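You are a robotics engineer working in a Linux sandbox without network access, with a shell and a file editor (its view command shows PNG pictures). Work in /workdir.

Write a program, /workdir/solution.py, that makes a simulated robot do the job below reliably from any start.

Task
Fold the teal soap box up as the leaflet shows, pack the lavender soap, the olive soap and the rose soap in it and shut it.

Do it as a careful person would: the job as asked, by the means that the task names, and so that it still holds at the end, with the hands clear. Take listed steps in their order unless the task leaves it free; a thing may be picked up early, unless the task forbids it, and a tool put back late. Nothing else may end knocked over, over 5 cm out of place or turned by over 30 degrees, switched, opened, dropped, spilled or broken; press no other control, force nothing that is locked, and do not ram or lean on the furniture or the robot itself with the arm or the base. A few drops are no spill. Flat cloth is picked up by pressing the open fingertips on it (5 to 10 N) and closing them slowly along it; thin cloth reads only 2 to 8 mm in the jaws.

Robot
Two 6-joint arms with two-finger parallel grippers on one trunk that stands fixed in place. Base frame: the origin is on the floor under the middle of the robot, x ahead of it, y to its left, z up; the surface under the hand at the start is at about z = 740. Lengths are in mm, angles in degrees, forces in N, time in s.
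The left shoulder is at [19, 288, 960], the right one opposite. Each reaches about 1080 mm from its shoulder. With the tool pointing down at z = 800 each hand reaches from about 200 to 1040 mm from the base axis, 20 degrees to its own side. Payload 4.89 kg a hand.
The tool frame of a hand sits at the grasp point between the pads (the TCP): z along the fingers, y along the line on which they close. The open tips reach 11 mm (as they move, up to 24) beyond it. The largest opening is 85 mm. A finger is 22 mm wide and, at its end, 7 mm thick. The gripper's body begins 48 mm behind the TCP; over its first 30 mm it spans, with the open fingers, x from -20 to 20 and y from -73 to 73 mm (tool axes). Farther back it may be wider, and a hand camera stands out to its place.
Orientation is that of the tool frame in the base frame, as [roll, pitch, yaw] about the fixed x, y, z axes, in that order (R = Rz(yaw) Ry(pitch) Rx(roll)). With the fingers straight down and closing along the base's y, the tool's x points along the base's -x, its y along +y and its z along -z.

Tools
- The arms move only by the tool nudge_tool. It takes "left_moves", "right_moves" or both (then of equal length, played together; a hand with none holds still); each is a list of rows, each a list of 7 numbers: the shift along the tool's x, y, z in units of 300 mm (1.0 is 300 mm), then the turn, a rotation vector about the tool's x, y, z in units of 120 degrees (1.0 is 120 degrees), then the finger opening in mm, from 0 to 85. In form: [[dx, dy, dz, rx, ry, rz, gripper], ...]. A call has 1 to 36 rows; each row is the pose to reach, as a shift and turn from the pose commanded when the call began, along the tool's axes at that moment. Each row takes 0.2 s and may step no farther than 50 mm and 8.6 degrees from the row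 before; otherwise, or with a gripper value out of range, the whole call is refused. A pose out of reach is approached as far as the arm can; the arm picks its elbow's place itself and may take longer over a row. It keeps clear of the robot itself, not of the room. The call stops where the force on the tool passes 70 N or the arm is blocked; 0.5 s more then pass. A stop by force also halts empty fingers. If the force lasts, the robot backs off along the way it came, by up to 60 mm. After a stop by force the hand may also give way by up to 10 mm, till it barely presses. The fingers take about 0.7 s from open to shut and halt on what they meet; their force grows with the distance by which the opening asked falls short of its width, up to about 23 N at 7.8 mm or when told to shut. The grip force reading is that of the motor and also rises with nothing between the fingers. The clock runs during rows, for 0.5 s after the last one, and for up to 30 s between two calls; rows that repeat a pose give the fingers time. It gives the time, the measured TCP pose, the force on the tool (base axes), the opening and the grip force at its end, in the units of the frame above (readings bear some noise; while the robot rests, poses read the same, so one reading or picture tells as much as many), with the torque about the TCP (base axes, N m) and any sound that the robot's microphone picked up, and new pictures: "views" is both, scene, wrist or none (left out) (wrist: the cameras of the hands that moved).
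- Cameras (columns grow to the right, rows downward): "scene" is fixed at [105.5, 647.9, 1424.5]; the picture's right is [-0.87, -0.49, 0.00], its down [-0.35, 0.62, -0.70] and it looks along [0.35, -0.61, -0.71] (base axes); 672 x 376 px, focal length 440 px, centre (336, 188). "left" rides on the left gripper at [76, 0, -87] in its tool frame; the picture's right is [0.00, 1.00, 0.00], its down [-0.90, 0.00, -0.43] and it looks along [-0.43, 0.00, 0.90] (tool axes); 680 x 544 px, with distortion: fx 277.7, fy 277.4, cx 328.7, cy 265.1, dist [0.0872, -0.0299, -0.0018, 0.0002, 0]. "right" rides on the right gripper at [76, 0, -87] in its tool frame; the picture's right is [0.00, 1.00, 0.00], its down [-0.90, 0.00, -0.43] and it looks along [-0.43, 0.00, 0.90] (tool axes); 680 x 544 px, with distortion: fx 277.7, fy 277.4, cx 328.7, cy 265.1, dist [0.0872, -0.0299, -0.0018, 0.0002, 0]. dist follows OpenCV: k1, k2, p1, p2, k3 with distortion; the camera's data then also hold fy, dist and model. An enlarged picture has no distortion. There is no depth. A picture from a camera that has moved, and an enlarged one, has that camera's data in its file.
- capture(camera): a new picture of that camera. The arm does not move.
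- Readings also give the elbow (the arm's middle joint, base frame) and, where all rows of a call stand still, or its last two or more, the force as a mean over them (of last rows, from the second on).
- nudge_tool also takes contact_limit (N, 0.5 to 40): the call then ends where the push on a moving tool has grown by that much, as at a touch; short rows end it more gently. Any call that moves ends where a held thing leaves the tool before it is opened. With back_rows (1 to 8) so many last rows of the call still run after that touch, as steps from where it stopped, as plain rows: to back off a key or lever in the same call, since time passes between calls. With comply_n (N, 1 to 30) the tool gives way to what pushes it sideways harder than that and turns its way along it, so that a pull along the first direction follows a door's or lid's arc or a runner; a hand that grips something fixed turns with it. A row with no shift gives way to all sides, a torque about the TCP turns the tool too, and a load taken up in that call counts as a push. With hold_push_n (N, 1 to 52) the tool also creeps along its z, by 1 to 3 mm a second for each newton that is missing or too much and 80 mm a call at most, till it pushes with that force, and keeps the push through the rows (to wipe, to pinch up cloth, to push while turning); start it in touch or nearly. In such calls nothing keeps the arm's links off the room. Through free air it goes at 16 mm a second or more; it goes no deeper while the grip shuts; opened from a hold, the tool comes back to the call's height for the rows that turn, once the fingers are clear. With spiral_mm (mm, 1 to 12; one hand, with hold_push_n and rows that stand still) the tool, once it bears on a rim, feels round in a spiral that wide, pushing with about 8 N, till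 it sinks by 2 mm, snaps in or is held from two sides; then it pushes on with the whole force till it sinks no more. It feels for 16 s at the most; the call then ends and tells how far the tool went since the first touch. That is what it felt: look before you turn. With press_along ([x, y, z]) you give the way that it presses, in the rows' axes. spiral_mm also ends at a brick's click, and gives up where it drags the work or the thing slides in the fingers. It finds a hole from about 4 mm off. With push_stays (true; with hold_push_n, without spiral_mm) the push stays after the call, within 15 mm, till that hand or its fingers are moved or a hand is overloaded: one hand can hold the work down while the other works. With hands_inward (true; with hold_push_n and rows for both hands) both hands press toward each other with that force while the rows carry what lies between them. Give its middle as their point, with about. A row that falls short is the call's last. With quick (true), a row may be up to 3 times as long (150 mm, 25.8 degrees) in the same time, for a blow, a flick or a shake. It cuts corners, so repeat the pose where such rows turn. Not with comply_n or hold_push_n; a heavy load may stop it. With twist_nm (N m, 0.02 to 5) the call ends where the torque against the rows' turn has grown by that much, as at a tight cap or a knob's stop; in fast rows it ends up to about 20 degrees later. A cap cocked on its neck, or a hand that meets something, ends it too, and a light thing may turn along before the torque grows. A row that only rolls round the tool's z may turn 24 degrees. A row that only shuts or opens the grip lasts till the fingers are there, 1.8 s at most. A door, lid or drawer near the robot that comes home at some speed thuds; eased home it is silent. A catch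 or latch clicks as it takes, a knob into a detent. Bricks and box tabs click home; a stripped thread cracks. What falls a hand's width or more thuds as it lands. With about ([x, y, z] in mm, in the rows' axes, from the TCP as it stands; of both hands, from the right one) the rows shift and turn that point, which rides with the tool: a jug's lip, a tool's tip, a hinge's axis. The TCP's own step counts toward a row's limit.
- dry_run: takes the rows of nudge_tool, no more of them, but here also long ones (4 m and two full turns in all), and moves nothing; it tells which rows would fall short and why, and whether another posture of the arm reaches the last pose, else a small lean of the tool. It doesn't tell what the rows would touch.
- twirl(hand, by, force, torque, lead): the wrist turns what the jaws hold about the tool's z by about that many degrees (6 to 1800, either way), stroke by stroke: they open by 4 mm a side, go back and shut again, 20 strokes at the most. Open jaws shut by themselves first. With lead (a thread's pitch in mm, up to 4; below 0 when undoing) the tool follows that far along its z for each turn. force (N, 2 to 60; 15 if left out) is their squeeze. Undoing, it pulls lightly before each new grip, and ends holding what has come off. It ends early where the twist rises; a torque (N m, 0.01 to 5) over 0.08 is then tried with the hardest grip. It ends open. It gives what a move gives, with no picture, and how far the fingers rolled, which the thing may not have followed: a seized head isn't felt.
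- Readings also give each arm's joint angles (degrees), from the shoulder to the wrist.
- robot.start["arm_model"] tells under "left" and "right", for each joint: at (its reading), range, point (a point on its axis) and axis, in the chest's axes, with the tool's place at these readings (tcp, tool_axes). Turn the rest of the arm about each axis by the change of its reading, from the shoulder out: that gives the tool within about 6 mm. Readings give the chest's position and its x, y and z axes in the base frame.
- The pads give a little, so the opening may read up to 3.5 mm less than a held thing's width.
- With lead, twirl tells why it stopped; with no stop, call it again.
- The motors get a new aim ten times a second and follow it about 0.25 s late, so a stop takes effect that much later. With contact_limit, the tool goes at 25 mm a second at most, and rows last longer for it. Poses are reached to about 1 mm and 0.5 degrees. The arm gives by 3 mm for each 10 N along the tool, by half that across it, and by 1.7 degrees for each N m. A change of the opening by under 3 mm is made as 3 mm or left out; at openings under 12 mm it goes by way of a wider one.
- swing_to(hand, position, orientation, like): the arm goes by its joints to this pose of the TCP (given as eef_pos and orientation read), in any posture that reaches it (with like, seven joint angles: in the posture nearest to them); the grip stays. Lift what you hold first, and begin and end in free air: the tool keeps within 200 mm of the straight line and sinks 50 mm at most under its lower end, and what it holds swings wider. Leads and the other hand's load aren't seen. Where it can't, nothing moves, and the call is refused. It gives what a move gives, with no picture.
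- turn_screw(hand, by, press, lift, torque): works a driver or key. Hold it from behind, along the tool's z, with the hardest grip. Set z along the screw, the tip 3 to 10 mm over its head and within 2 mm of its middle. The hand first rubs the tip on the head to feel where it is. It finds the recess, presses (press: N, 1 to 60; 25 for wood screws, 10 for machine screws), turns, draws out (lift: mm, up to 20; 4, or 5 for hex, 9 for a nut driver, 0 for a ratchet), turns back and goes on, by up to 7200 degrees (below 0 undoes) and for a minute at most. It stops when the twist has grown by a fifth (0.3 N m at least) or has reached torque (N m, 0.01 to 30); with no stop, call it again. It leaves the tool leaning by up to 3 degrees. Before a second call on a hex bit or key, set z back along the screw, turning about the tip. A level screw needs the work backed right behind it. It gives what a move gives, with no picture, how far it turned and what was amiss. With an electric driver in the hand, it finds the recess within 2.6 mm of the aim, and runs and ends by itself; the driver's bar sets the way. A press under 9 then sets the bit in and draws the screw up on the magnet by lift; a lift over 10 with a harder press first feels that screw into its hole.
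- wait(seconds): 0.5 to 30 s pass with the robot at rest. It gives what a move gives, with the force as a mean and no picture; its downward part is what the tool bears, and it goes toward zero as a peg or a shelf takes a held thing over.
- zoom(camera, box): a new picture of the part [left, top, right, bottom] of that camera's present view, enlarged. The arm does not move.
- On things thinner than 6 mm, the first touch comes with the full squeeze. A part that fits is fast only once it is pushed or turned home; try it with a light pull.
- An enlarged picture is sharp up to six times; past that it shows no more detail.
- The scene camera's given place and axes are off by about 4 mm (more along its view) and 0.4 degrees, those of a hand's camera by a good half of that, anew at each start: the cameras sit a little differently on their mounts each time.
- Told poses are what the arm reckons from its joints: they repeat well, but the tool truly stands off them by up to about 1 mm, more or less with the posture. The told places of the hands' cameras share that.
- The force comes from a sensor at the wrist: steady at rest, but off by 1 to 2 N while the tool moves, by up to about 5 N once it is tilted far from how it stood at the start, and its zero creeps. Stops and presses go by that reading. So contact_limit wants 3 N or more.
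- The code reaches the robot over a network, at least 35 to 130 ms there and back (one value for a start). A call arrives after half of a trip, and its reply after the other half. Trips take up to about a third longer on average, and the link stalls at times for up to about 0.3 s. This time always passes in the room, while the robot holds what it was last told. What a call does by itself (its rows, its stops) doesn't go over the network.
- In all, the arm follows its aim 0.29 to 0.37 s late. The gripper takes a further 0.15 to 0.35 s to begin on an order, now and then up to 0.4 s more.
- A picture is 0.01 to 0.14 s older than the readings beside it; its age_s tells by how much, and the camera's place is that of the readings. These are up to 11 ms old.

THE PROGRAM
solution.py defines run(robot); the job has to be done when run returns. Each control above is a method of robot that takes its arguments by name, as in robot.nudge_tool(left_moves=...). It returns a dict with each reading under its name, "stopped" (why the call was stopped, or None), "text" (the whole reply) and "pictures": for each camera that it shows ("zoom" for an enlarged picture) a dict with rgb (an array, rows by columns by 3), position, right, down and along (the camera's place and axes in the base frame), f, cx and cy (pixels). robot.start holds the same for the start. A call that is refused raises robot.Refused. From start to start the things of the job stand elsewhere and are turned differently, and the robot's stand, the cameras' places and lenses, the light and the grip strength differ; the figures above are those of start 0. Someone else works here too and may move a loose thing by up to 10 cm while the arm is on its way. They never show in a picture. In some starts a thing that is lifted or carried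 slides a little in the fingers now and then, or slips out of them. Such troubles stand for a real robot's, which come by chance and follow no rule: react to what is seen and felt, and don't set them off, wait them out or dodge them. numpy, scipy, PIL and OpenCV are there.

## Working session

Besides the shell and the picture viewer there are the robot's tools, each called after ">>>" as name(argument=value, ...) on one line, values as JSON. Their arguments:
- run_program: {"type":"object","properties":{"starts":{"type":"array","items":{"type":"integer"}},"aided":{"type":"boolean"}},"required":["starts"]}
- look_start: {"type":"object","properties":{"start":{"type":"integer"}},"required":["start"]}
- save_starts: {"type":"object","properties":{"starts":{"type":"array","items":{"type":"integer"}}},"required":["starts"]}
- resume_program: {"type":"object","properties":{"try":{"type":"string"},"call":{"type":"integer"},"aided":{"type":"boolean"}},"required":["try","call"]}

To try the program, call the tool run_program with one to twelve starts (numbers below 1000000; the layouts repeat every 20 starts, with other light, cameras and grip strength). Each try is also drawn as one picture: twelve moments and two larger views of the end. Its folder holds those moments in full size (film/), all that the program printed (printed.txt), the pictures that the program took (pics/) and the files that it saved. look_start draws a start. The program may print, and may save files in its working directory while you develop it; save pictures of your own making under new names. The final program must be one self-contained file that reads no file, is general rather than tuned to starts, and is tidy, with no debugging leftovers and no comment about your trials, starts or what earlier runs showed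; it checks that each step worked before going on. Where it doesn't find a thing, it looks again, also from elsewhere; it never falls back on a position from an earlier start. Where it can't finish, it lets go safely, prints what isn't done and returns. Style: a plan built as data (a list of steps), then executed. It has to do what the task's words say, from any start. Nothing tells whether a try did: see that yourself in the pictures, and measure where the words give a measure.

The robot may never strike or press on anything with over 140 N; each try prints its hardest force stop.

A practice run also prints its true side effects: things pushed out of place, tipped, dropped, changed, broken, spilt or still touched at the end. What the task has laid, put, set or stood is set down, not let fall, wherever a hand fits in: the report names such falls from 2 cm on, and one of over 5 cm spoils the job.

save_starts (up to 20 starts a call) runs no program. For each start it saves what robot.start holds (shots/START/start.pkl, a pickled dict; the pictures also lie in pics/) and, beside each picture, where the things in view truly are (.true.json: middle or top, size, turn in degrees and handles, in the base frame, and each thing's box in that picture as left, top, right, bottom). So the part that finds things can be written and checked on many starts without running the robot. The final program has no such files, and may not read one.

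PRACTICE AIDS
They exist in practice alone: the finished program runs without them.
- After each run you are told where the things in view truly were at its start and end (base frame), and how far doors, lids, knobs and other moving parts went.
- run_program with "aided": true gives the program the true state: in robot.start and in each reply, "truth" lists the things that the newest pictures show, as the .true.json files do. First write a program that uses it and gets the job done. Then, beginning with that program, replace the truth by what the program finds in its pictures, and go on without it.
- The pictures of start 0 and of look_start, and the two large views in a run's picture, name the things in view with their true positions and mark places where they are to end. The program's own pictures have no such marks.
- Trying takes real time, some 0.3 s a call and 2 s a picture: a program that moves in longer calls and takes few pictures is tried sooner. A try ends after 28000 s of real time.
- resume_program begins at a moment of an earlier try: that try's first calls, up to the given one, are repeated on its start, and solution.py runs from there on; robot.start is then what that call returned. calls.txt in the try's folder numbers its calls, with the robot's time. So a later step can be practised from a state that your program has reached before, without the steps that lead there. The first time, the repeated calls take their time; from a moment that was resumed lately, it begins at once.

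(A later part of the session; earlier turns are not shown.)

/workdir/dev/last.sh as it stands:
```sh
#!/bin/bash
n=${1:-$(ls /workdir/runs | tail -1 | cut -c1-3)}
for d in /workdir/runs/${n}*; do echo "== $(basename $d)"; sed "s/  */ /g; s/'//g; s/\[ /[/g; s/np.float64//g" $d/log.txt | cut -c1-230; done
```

>>> run_program(starts=[13,15], aided=true)

```text
start 13: the program ran to its end; ended at 483 s after 189 calls; force stops 0; side effects: none; picture: runs/031_start13/film.png
truly, at the start (base frame, mm): teal soap box middle [361.0, 157.0, 741.0], turned -19.0 degrees; lavender soap middle [344.0, -122.0, 749.0], turned 81.0 degrees; teal soap box inside top [361.0, 159.0, 743.0], turned -19.0 degrees; olive soap middle [328.0, -266.0, 749.0], turned -106.0 degrees; rose soap middle [539.0, -142.0, 749.0], turned 172.0 degrees; box leaflet middle [724.0, 51.0, 873.0], turned -88.0 degrees; teal soap box right lid wing middle [530.0, 295.0, 741.0], turned to 0.0 degrees (shut 90.0, open 0.0); teal soap box right back ear middle [509.0, 204.0, 741.0], turned to 0.0 degrees (shut 90.0, open 0.0); teal soap box right side middle [478.0, 116.0, 741.0], turned to 0.0 degrees (shut 90.0, open 0.0); teal soap box lid middle [422.0, 330.0, 741.0], turned to 0.0 degrees (shut 90.0, open 0.0); teal soap box back wall middle [392.0, 246.0, 741.0], turned to -0.0 degrees (shut 90.0, open 0.0); teal soap box lid flap middle [450.0, 410.0, 741.0], turned to 0.0 degrees (shut 90.0, open 0.0); teal soap box right front ear middle [446.0, 25.0, 741.0], turned to -0.0 degrees (shut 90.0, open 0.0); teal soap box left lid wing middle [316.0, 371.0, 741.0], turned to 0.0 degrees (shut 90.0, open 0.0)
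truly, at the end (base frame, mm): teal soap box middle [386.0, 118.0, 742.0], turned -27.0 degrees; lavender soap middle [288.0, -132.0, 749.0], turned 84.0 degrees; teal soap box inside top [387.0, 120.0, 743.0], turned -27.0 degrees; olive soap middle [328.0, -266.0, 749.0], turned -106.0 degrees; rose soap middle [539.0, -142.0, 749.0], turned 172.0 degrees; teal soap box inner wall middle [348.0, 43.0, 796.0], turned to 35.5 degrees (shut 90.0, open 0.0); teal soap box wall top middle [340.0, 28.0, 778.0], turned to 55.4 degrees (shut 90.0, open 0.0); teal soap box front wall middle [346.0, 41.0, 758.0], turned to 47.1 degrees (shut 90.0, open 0.0); teal soap box lid flap middle [509.0, 356.0, 742.0], turned to 0.0 degrees (shut 90.0, open 0.0); teal soap box right front ear middle [421.0, 23.0, 765.0], turned to 90.0 degrees (shut 90.0, open 0.0); teal soap box left front ear middle [290.0, 91.0, 764.0], turned to 90.5 degrees (shut 90.0, open 0.0); teal soap box lid middle [470.0, 281.0, 742.0], turned to 0.0 degrees (shut 90.0, open 0.0); teal soap box right lid wing middle [573.0, 231.0, 742.0], turned to 0.1 degrees (shut 90.0, open 0.0); teal soap box left lid wing middle [370.0, 336.0, 742.0], turned to 0.1 degrees (shut 90.0, open 0.0); teal soap box left side middle [296.0, 164.0, 764.0], turned to 90.2 degrees (shut 90.0, open 0.0); teal soap box right side middle [477.0, 71.0, 764.0], turned to 87.4 degrees (shut 90.0, open 0.0)
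truly, parts that move: teal soap box right lid wing turns from 90 (shut) to 0 (open) degrees: 0 at the start, 0 to 0.1 on the way, 0.1 at the end; teal soap box right back ear turns from 90 (shut) to 0 (open) degrees: 0 at the start, -27.9 to 153.7 on the way, 90 at the end; teal soap box right side turns from 90 (shut) to 0 (open) degrees: 0 at the start, 0 to 146.5 on the way, 87.4 at the end; teal soap box lid turns from 90 (shut) to 0 (open) degrees: 0 at the start, 0 to 0 on the way, 0 at the end; teal soap box back wall turns from 90 (shut) to 0 (open) degrees: -0 at the start, -0 to -0 on the way, -0 at the end; teal soap box lid flap turns from 90 (shut) to 0 (open) degrees: 0 at the start, 0 to 0 on the way, 0 at the end; teal soap box right front ear turns from 90 (shut) to 0 (open) degrees: -0 at the start, -27.9 to 153.5 on the way, 90 at the end; teal soap box left lid wing turns from 90 (shut) to 0 (open) degrees: 0 at the start, 0 to 0.1 on the way, 0.1 at the end

start 15: the program ran to its end; ended at 570 s after 227 calls; force stops 1, the hardest at 70 N; side effects: none; picture: runs/031_start15/film.png
truly, at the start (base frame, mm): teal soap box middle [475.0, 259.0, 741.0], turned 15.0 degrees; lavender soap middle [327.0, -66.0, 749.0], turned 169.0 degrees; teal soap box inside top [475.0, 260.0, 743.0], turned 15.0 degrees; olive soap middle [364.0, -239.0, 749.0], turned -33.0 degrees; rose soap middle [440.0, 18.0, 749.0], turned 112.0 degrees; teal soap box right back ear middle [572.0, 380.0, 741.0], turned to 0.0 degrees (shut 90.0, open 0.0); teal soap box right lid wing middle [539.0, 467.0, 741.0], turned to 0.0 degrees (shut 90.0, open 0.0); teal soap box right side middle [595.0, 290.0, 741.0], turned to 0.0 degrees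 (shut 90.0, open 0.0); teal soap box back wall middle [451.0, 350.0, 741.0], turned to -0.0 degrees (shut 90.0, open 0.0); teal soap box lid middle [429.0, 436.0, 741.0], turned to 0.0 degrees (shut 90.0, open 0.0); teal soap box lid flap middle [408.0, 518.0, 741.0], turned to 0.0 degrees (shut 90.0, open 0.0); teal soap box right front ear middle [620.0, 196.0, 741.0], turned to -0.0 degrees (shut 90.0, open 0.0); teal soap box inner wall middle [512.0, 118.0, 741.0], turned to 0.0 degrees (shut 90.0, open 0.0); box leaflet middle [785.0, 103.0, 873.0], turned -107.0 degrees; teal soap box wall top middle [506.0, 142.0, 741.0], turned to -0.0 degrees (shut 90.0, open 0.0); teal soap box left lid wing middle [318.0, 410.0, 741.0], turned to 0.0 degrees (shut 90.0, open 0.0)
truly, at the end (base frame, mm): teal soap box middle [503.0, 285.0, 742.0], turned 2.0 degrees; lavender soap middle [327.0, -66.0, 749.0], turned 169.0 degrees; teal soap box inside top [503.0, 287.0, 743.0], turned 2.0 degrees; olive soap middle [364.0, -239.0, 749.0], turned -33.0 degrees; rose soap middle [440.0, 18.0, 749.0], turned 112.0 degrees; teal soap box inner wall middle [506.0, 202.0, 795.0], turned to 40.4 degrees (shut 90.0, open 0.0); teal soap box wall top middle [506.0, 184.0, 778.0], turned to 54.1 degrees (shut 90.0, open 0.0); teal soap box front wall middle [506.0, 199.0, 758.0], turned to 47.4 degrees (shut 90.0, open 0.0); teal soap box lid flap middle [494.0, 553.0, 742.0], turned to 0.0 degrees (shut 90.0, open 0.0); teal soap box right front ear middle [579.0, 219.0, 765.0], turned to 89.2 degrees (shut 90.0, open 0.0); teal soap box left front ear middle [432.0, 215.0, 765.0], turned to 89.9 degrees (shut 90.0, open 0.0); teal soap box lid middle [497.0, 469.0, 742.0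], turned to -0.0 degrees (shut 90.0, open 0.0); teal soap box right lid wing middle [611.0, 475.0, 742.0], turned to 0.1 degrees (shut 90.0, open 0.0); teal soap box left lid wing middle [383.0, 468.0, 742.0], turned to 0.1 degrees (shut 90.0, open 0.0); teal soap box left side middle [401.0, 282.0, 764.0], turned to 88.3 degrees (shut 90.0, open 0.0); teal soap box right side middle [606.0, 289.0, 764.0], turned to 87.3 degrees (shut 90.0, open 0.0)
truly, parts that move: teal soap box right back ear turns from 90 (shut) to 0 (open) degrees: 0 at the start, -27.9 to 154.5 on the way, 90.9 at the end; teal soap box right lid wing turns from 90 (shut) to 0 (open) degrees: 0 at the start, 0 to 0.1 on the way, 0.1 at the end; teal soap box right side turns from 90 (shut) to 0 (open) degrees: 0 at the start, 0 to 146.4 on the way, 87.3 at the end; teal soap box back wall turns from 90 (shut) to 0 (open) degrees: -0 at the start, -0 to -0 on the way, -0 at the end; teal soap box lid turns from 90 (shut) to 0 (open) degrees: 0 at the start, 0 to 0 on the way, -0 at the end; teal soap box lid flap turns from 90 (shut) to 0 (open) degrees: 0 at the start, 0 to 0.1 on the way, 0 at the end; teal soap box right front ear turns from 90 (shut) to 0 (open) degrees: -0 at the start, -27.9 to 151.7 on the way, 89.2 at the end; teal soap box inner wall turns from 90 (shut) to 0 (open) degrees: 0 at the start, 0 to 74.9 on the way, 40.4 at the end
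```

```bash
cd /workdir; dev/last.sh
```

```text
== 031_start13
0 look over the table t0 [0. 0. 0.]
1 slide the blank to where there is room t15 [361.1 157.6 -19.6]
 drag [384. 120. -27.] [-5.7 1.5 10.9] [-3.8 2.1 11.4] [-1.3 200.5 3.1] [-1. -33.3 2.8]
 got [381.4 128.9 -23.9] [(7.088628794885551), (27.60673713684082)]
 drag [380. 112. -27.] [-4.9 2.2 10.8] [-0.5 5.7 11.3] [0.1 201.1 2.8] [-0.4 -33.3 2.8]
 got [380.8 115.7 -26.2] [(0.0), (31.787137985229492)]
2 fold the far side up t82 [380.8 115.7 -26.2]
 L15 0.97 e[0.9 0.7 -0.2] 
 L16 0.97 e[0.5 0.4 0.1] fs=87/86.9 
3 fold the near side up t143 [380.5 116.4 -26. ]
 L17 0.97 e[0.5 -0. 0.1] 
 L18 0.96 e[0. -0. -0.2] ns=91/89.9 nfe-14/-25
4 fold the near back ear in t197 [382. 116. -26.3]
 L19 0.93 e[0.1 -0. -0.3] nbe=26/-25.2 nfe-14/-25
 L20 0.94 e[0.4 0.3 -0.2] nbe=93/90.4 nfe-14/-25
5 fold the far back ear in t228 [382.4 116.3 -26.3]
 L21 0.95 e[0.1 -0.1 -0.3] fbe=-14/-13.1 nfe-14/-25
 L22 0.94 e[0.2 0.2 -0.3] fbe=91/90.1 nfe-14/-25
6 fold the far front ear in t261 [382.2 116.2 -26.4]
 L23 0.89 e[0.5 1.1 -0.4] ffe=-14/-13.1 
 L24 0.92 e[1.3 1.1 -0.6] ffe=88/90.0 
7 fold the near front ear in t304 [383.3 117.1 -26.6]
 L25 0.88 e[1.7 0.9 -0.1] nfe=36/-25.2 
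 L26 0.92 e[1.2 1.2 -0. ] nfe=89/90.5 
8 raise the front wall t337 [384.2 117.2 -26.9]
 L27 0.92 e[1.1 1.6 -0. ] 
 L28 0.86 e[0.1 0.7 -0.3] FW=54/51.6 iw1/6 nfe86/90 ffe85/90
9 tuck the inner wall in over the ears t407 [385.1 117.7 -27.2]
 L29 0.88 e[0.2 0.8 -0.3] nfe84/90 ffe83/90
 L30 0.59 e[-6.4 -13.5 -0.3] FW91/52 wt76/56 iw103/36
10 click the tabs home t448 [379.6 103.5 -27.6]
 L32 0.53 e[-3.1 -7.9 0.2] FW84/47 wt85/55 iw95/36
TROUBLE the box does not look as expected
end {iw: 35.5, lid: 0.0, wt: 55.4, flap: 0.0, FW: 47.1, fw: 0.1, ffe: 90.0, bw: 0.0, fbe: 90.0, nw: 0.1, nfe: 90.5, nbe: 90.3, ns: 90.2, fs: 87.4}
== 031_start15
0 look over the table t0 [0. 0. 0.]
1 slide the blank to where there is room t15 [474.1 258. 14.6]
 stopped in row 3 (left hand): the force on the tool passed its limit at 70 N (the readings are from after the 
 drag [496. 280. 0.] [-1.7 0.5 3.4] [0. 0.3 1.4] [-65.5 173.7 2.3] [-11.3 -54.2 2.8]
 got [475.3 258.9 14.3] [(27.503975892520913), (59.19026970884346)]
 drag [496. 280. 0.] [-5. -2. 11.8] [-1.6 -3. 12.2] [-0.5 199.2 2.2] [-0.1 -35.5 2.4]
 got [490.8 276.1 7.5] [(4.858373885007893), (21.74578762013988)]
 drag [496. 280. 0.] [-6. 0. 12.2] [1.1 -2.3 12.2] [-0.8 199.9 2.1] [0.6 -35.2 2.4]
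 got [494.2 278.9 5.2] [(0.0), (9.638590414868588)]
 drag [496. 280. 0.] [-6.8 -1. 12.7] [2.7 -0.4 11.2] [-1. 200.1 2.1] [1.8 -34.5 2.7]
 got [495.5 279.7 3.9] [(0.0), (3.4569505205641917)]
 drag [496. 280. 0.] [-6.3 -0.1 13. ] [0.9 -0.5 11.7] [-0.2 200.2 2.1] [1.2 -34.2 2.4]
 got [496.6 280.1 3.2] [(0.0), (0.0)]
2 fold the far side up t174 [496.6 280.1 3.2]
 L21 0.98 e[-1.3 -0.8 -0.3] 
 L22 0.97 e[-1.4 -1. -0.1] fs=86/86.8 
3 fold the near side up t231 [496.6 281. 3.3]
 L23 0.97 e[-1.2 -0.4 -0.1] 
 L24 0.96 e[-0.5 -1.1 0.2] ns=88/87.7 
4 fold the near back ear in t286 [499.5 280.9 3. ]
 L25 0.94 e[-0.4 -1. 0.2] nbe=28/-16.3 
 L26 0.95 e[-0.5 -0.7 0. ] nbe=94/90.8 
5 fold the far back ear in t315 [499.5 281.3 2.9]
 L27 0.95 e[-1.4 -1. -0.1] fbe=-14/-12.8 nbe96/91
 L28 0.96 e[-1.1 -0.4 -0. ] fbe=92/90.9 nbe96/91
6 fold the far front ear in t349 [498.9 281.6 2.8]
 L29 0.90 e[-0.9 -0.7 -0.1] ffe=-13/-12.8 nbe96/91
 L30 0.95 e[-0.4 -0.6 -0. ] ffe=89/89.2 nbe96/91
7 fold the near front ear in t390 [500.6 281.4 2.3]
 L31 0.92 e[-0.5 -0.6 0. ] nfe=36/-16.3 nbe96/91
 L32 0.95 e[-0.3 -1.1 -0.1] nfe=89/89.9 nbe96/91
8 raise the front wall t424 [500.7 281.9 2.2]
 L33 0.94 e[-0.4 -1.1 -0.1] nbe96/91
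 L34 0.94 e[-1.3 -2. -0.3] FW=51/49.6 nbe96/91
9 tuck the inner wall in over the ears t495 [501.7 283. 2. ]
 L35 0.94 e[-1.3 -1.7 -0.2] nbe96/91
 stopped in row 20 (right hand): the held thing left the tool; the commanded pose is now the measured one
 L36 0.69 e[0.3 -11.2 -0.1] FW88/52 wt76/54 iw103/40 nbe96/91
10 click the tabs home t535 [503.3 273.8 1.7]
 L38 0.64 e[-0.5 -0.7 0.2] FW83/47 wt85/54 iw95/40
TROUBLE the tabs have not clicked home
end {iw: 40.4, lid: -0.0, wt: 54.1, flap: 0.0, FW: 47.4, fw: 0.1, ffe: 89.2, bw: 0.0, fbe: 90.9, nw: 0.1, nfe: 89.9, nbe: 90.8, ns: 88.3, fs: 87.3}
```

```bash
cd /workdir && wc -l src/*.py dev/*.py dev/*.sh
```

```text
  148 src/a_head.py
  206 src/b_vision.py
  130 src/c_rig.py
  127 src/d_room.py
  468 src/e_steps.py
   26 src/f_plan.py
    1 dev/all.py
   15 dev/cam.py
   39 dev/e1.py
   20 dev/e2.py
    3 dev/e3.py
   72 dev/harness.py
   34 dev/lay.py
   85 dev/lib0.py
    4 dev/off.py
   62 dev/ops.py
   50 dev/ops2.py
   55 dev/ops3.py
   26 dev/ops4.py
   12 dev/t1.py
    3 dev/last.sh
    2 dev/mk.sh
 1588 total
```

```bash
cd /workdir && cat src/a_head.py src/c_rig.py
```

```text
"""Fold the teal soap box, pack the three soaps in it and shut it.

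Lengths are in mm, angles in degrees, forces in N.  Heights count from the table.  The box frame
has its origin in the middle of the box's base, X along the long walls (away from the robot) and
Y toward the lid (to the robot's left).
"""
from collections import namedtuple

import cv2
import numpy as np
from scipy.ndimage import map_coordinates
from scipy.optimize import least_squares
from scipy.spatial.transform import Rotation

TABLE = 740.0
UP = np.array([0.0, 0.0, 1.0])
HANDS = ("left", "right")
OTHER = {"left": "right", "right": "left"}
OWN_SIDE = {"left": 1, "right": -1}
ENDS = {"near": -1, "far": 1}
SOAP_SIZE = np.array([68.0, 44.0, 19.0])

# Colours are (log red/green, log blue/green), counted from those of the table top.
COLOURS = {"table": (0.0, -0.01), "white": (-0.10, 0.17), "teal": (-0.70, 0.20),
           "lavender": (0.05, 0.50), "olive": (-0.21, -0.23), "rose": (0.13, 0.27)}
SOAPS = ("lavender", "olive", "rose")


class Trouble(Exception):
    """A step did not go as planned."""


def turn(axis, degrees):
    return Rotation.from_rotvec(np.multiply(axis, degrees), degrees=True).as_matrix()


def polar(degrees):
    return np.array([np.cos(np.radians(degrees)), np.sin(np.radians(degrees))])


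def placed(points, pose):
    """Points (X, Y) of a thing that lies at pose (x, y, yaw), in the base frame."""
    return np.asarray(points, float) @ turn(UP, pose[2])[:2, :2].T + pose[:2]


def grid(xs, ys):
    return np.stack(np.meshgrid(xs, ys, indexing="ij"), -1).astype(float)


# ---------------------------------------------------------------- the blank

HALF_CARD = 1.4
Panel = namedtuple("Panel", "parent hinge out outline")


def strip(y0, y1, half0, half1):
    return [(-half0, y0), (half0, y0), (half1, y1), (-half1, y1)]


def blank_panels():
    """Each panel with its parent, a point on its crease, the way out from it and its outline."""
    panels = {
        "base": (None, (0, 0), (0, 0), strip(-71.5, 71.5, 101.5, 101.5)),
        "front wall": ("base", (0, -71.5), (0, -1), strip(-71.5, -116.6, 101.5, 101.5)),
        "wall top": ("front wall", (0, -116.6), (0, -1), strip(-116.6, -123.2, 98.7, 98.7)),
        "inner wall": ("wall top", (0, -123.2), (0, -1), strip(-123.2, -167.3, 98.0, 95.3)),
        "back wall": ("base", (0, 71.5), (0, 1), strip(71.5, 116.7, 101.5, 101.5)),
        "lid": ("back wall", (0, 116.7), (0, 1), strip(116.7, 249.7, 97.2, 97.2)),
        "flap": ("lid", (0, 249.7), (0, 1), strip(249.7, 286.5, 91.8, 80.3)),
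    }
    pairs = {
        "side": ("base", (101.5, 0), (1, 0),
                 [(101.5, -68.2), (146.5, -68.2), (146.5, 68.2), (101.5, 68.2)]),
        "front ear": ("side", (0, -68.2), (0, -1),
                      [(144.5, -68.2), (144.5, -108), (134.8, -127.5), (106.2, -127.5), (106.2, -68.2)]),
        "back ear": ("side", (0, 68.2), (0, 1),
                     [(144.5, 68.2), (144.5, 100), (134.8, 119.8), (106.2, 119.8), (106.2, 68.2)]),
        "wing": ("lid", (97.2, 0), (1, 0),
                 [(97.2, 123), (106, 126.5), (118.2, 137.7), (133.8, 164), (133.8, 229.3), (97.2, 243.3)]),
    }
    for end, sign in ENDS.items():
        for name, (parent, *shape) in pairs.items():
            parent = f"{end} side" if parent == "side" else parent
            panels[f"{end} {name}"] = (parent, *(np.multiply(part, (sign, 1)) for part in shape))
    return {name: Panel(parent, *(np.array(part, float) for part in shape))
            for name, (parent, *shape) in panels.items()}


PANELS = blank_panels()
Rim = namedtuple("Rim", "panel point out creased")


def panel_edges(panel):
    """Start, end and outward normal of each edge of a panel."""
    middle = panel.outline.mean(0)
    for a, b in zip(panel.outline, np.roll(panel.outline, -1, 0)):
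        out = np.array([b[1] - a[1], a[0] - b[0]]) / np.linalg.norm(b - a)
        yield a, b, out * np.sign(out @ (a - middle))


def rim_points(spacing=4.0):
    """Points along the edges of all panels, in the flat blank."""
    rows = []
    for index, (name, panel) in enumerate(PANELS.items()):
        creases = [p for n, p in PANELS.items() if p.parent and name in (n, p.parent)]
        for a, b, out in panel_edges(panel):
            creased = any(abs((a - p.hinge) @ p.out) + abs((b - p.hinge) @ p.out) < 0.1 for p in creases)
            count = max(1, int(np.linalg.norm(b - a) / spacing))
            for share in (np.arange(count) + 1) / (count + 1):
                rows.append((index, (*(a + share * (b - a)), 0.0), (*out, 0.0), creased))
    return Rim(*(np.array(column) for column in zip(*rows)))


RIM = rim_points()


def panel_frames(pose, angles):
    """Rotations and shifts that take each panel from the flat blank to where it is."""
    frames = {}
    for name, panel in PANELS.items():
        if panel.parent is None:
            frames[name] = turn(UP, pose[2]), np.array([pose[0], pose[1], HALF_CARD])
            continue
        axes, shift = frames[panel.parent]
        hinge = np.array([*panel.hinge, 0.0])
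        folded = axes @ turn((panel.out[1], -panel.out[0], 0), angles[name]) if angles[name] else axes
        frames[name] = folded, shift + (axes - folded) @ hinge
    return tuple(np.array(column) for column in zip(*frames.values()))


def panel_corners(pose, angles):
    return [panel.outline @ axes[:, :2].T + shift
            for panel, axes, shift in zip(PANELS.values(), *panel_frames(pose, angles))]


def card_along(eye, points, frames):
    """Where the ray from the eye through each point first meets card: 1 is at the point."""
    nearest = np.full(len(points), np.inf)
    for panel, axes, shift in zip(PANELS.values(), *frames):
        start, rays = (eye - shift) @ axes, (points - eye) @ axes
        share = -start[2] / np.where(np.abs(rays[:, 2]) < 1e-9, 1e-9, rays[:, 2])
        spots = start[:2] + share[:, None] * rays[:, :2]
        inside = share > 0
        for a, _, out in panel_edges(panel):
            inside &= (spots - a) @ out < 0.3
        nearest = np.where(inside, np.minimum(nearest, share), nearest)
    return nearest


# ---------------------------------------------------------------- the hands

Way = namedtuple("Way", "tip axes opening", defaults=(None, None, None))
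BASE_FRAME = np.zeros(3)


def fingers_down(spin=0.0, lean=0.0):
    """Tool axes.  At spin 0 the fingers close along Y; lean tips the hand's body toward +Y."""
    return turn((-1, 0, 0), lean) @ turn(UP, spin) @ np.diag([-1.0, 1.0, -1.0])


def crosswise(hand, lean=0.0):
    """Fingers close along X; the camera, and the body by lean, go away from the other hand."""
    return fingers_down(-90 * OWN_SIDE[hand], lean * OWN_SIDE[hand])


def tip_length(opening):
    """How far the fingertips reach beyond the TCP."""
    return 24.3 - 57.15 + np.sqrt(57.15 ** 2 - (opening / 2 - 5.5) ** 2)


class Rig:
    """Moves the fingertips along ways that are given in the frame of a thing on the table."""

    def __init__(self, robot):
        self.robot, self.reply = robot, robot.start
        self.frame = BASE_FRAME
        self.aim = {hand: self.measured(hand) for hand in HANDS}
        self.opening = {hand: float(np.clip(self.gap(hand), 0, 85)) for hand in HANDS}
        self.mounts = {hand: np.zeros(6) for hand in HANDS}

    def measured(self, hand):
        axes = Rotation.from_euler("xyz", self.reply[f"{hand}_orientation"], degrees=True).as_matrix()
        return np.array(self.reply[f"{hand}_eef_pos"], float), axes

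    def frame_in_base(self):
        return np.array([self.frame[0], self.frame[1], TABLE]), turn(UP, self.frame[2])

    def tip(self, hand):
        (origin, spin), (tcp, axes) = self.frame_in_base(), self.measured(hand)
        return (tcp + axes[:, 2] * tip_length(self.opening[hand]) - origin) @ spin

    def axes(self, hand):
        return self.frame_in_base()[1].T @ self.aim[hand][1]

    def force(self, hand):
        force = self.reply.get(f"{hand}_mean force") or self.reply[f"{hand}_contact_force"]
        return np.array(force) @ self.frame_in_base()[1]

    def gap(self, hand):
        return self.reply[f"{hand}_gripper_width"]

    def view(self, hand):
        return View(self.robot.capture(camera=hand)["pictures"][hand], hand, self.mounts)

    def wait(self, seconds):
        self.reply = self.robot.wait(seconds=seconds)

    def key_poses(self, hand, ways):
        origin, spin = self.frame_in_base()
        (tcp, axes), opening = self.aim[hand], self.opening[hand]
        poses = [(tcp, axes, opening)]
        for way in ways:
            axes = axes if way.axes is None else spin @ way.axes
            opening = opening if way.opening is None else way.opening
            if way.tip is not None:
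                tcp = origin + spin @ np.array(way.tip, float) - axes[:, 2] * tip_length(opening)
            poses.append((tcp, axes, opening))
        return poses

    def rows(self, ways, step):
        """The poses of each hand, row by row, such that the hands pass their ways together."""
        keys = {hand: self.key_poses(hand, ways[hand]) for hand in ways}
        rows = {hand: [] for hand in ways}
        for leg in range(max(len(way) for way in ways.values())):
            ends = {hand: (poses + poses[-1:] * (leg + 1))[leg:leg + 2] for hand, poses in keys.items()}
            swings = {hand: Rotation.from_matrix(a[1].T @ b[1]).as_rotvec(degrees=True)
                      for hand, (a, b) in ends.items()}
            count = int(np.ceil(max(1, *(np.linalg.norm(swing) / 6 for swing in swings.values()),
                                    *(np.linalg.norm(b[0] - a[0]) / step for a, b in ends.values()))))
            for hand, (a, b) in ends.items():
                rows[hand] += [(a[0] + share * (b[0] - a[0]), a[1] @ turn(swings[hand], share), b[2])
                               for share in np.arange(1, count + 1) / count]
        return rows

    def move_both(self, ways, step=25.0, rest=0, may_stop=False, **options):
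        """Pass the ways, at most step mm a row, then rest some rows.  Tells whether a stop came."""
        rows = {hand: poses + poses[-1:] * rest for hand, poses in self.rows(ways, step).items()}
        for first in range(0, len(next(iter(rows.values()))), 24):
            moves = {}
            for hand, poses in rows.items():
                here, facing = self.aim[hand]
                moves[f"{hand}_moves"] = [
                    [*((tcp - here) @ facing / 300).tolist(),
                     *(Rotation.from_matrix(facing.T @ axes).as_rotvec(degrees=True) / 120).tolist(),
                     float(opening)]
                    for tcp, axes, opening in poses[first:first + 24]]
            self.reply = self.robot.nudge_tool(**moves, **options)
            stopped = self.reply["stopped"] or ("out of reach" in self.reply["text"] and "out of reach")
            for hand, poses in rows.items():
                tcp, axes, self.opening[hand] = poses[first:first + 24][-1]
                self.aim[hand] = self.measured(hand) if stopped or "hold_push_n" in options else (tcp, axes)
            if stopped and not may_stop:
                raise Trouble(f"a move ended early ({stopped})")
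            if stopped:
                return True
        return False

    def move(self, hand, *ways, **options):
        return self.move_both({hand: ways}, **options)

    def feel(self, hand, *ways, limit=4.0, step=2.0):
        """Move gently until something is touched.  Tells whether it was."""
        return self.move(hand, *ways, step=step, may_stop=True, contact_limit=limit)

    def press(self, hand, force, *ways, stays=True, **options):
        """Press straight down; the push stays while the other hand works."""
        along = (-UP @ self.axes(hand)).tolist()
        self.move(hand, *(ways or [Way()]), hold_push_n=force, push_stays=stays, press_along=along,
                  **{"rest": 8, **options})

    def lift(self, hand, height):
        """Rise straight up, then take the aim from the reading, as a push leaves it too deep."""
        x, y, z = self.tip(hand)
        self.move(hand, Way((x, y, max(height, z + 20))), rest=2)
        (tcp, axes), (aim, facing) = self.measured(hand), self.aim[hand]
        askew = np.degrees(Rotation.from_matrix(axes.T @ facing).magnitude())
        self.aim[hand] = (tcp if np.linalg.norm(tcp - aim) > 1.2 else aim, axes if askew > 0.7 else facing)
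```

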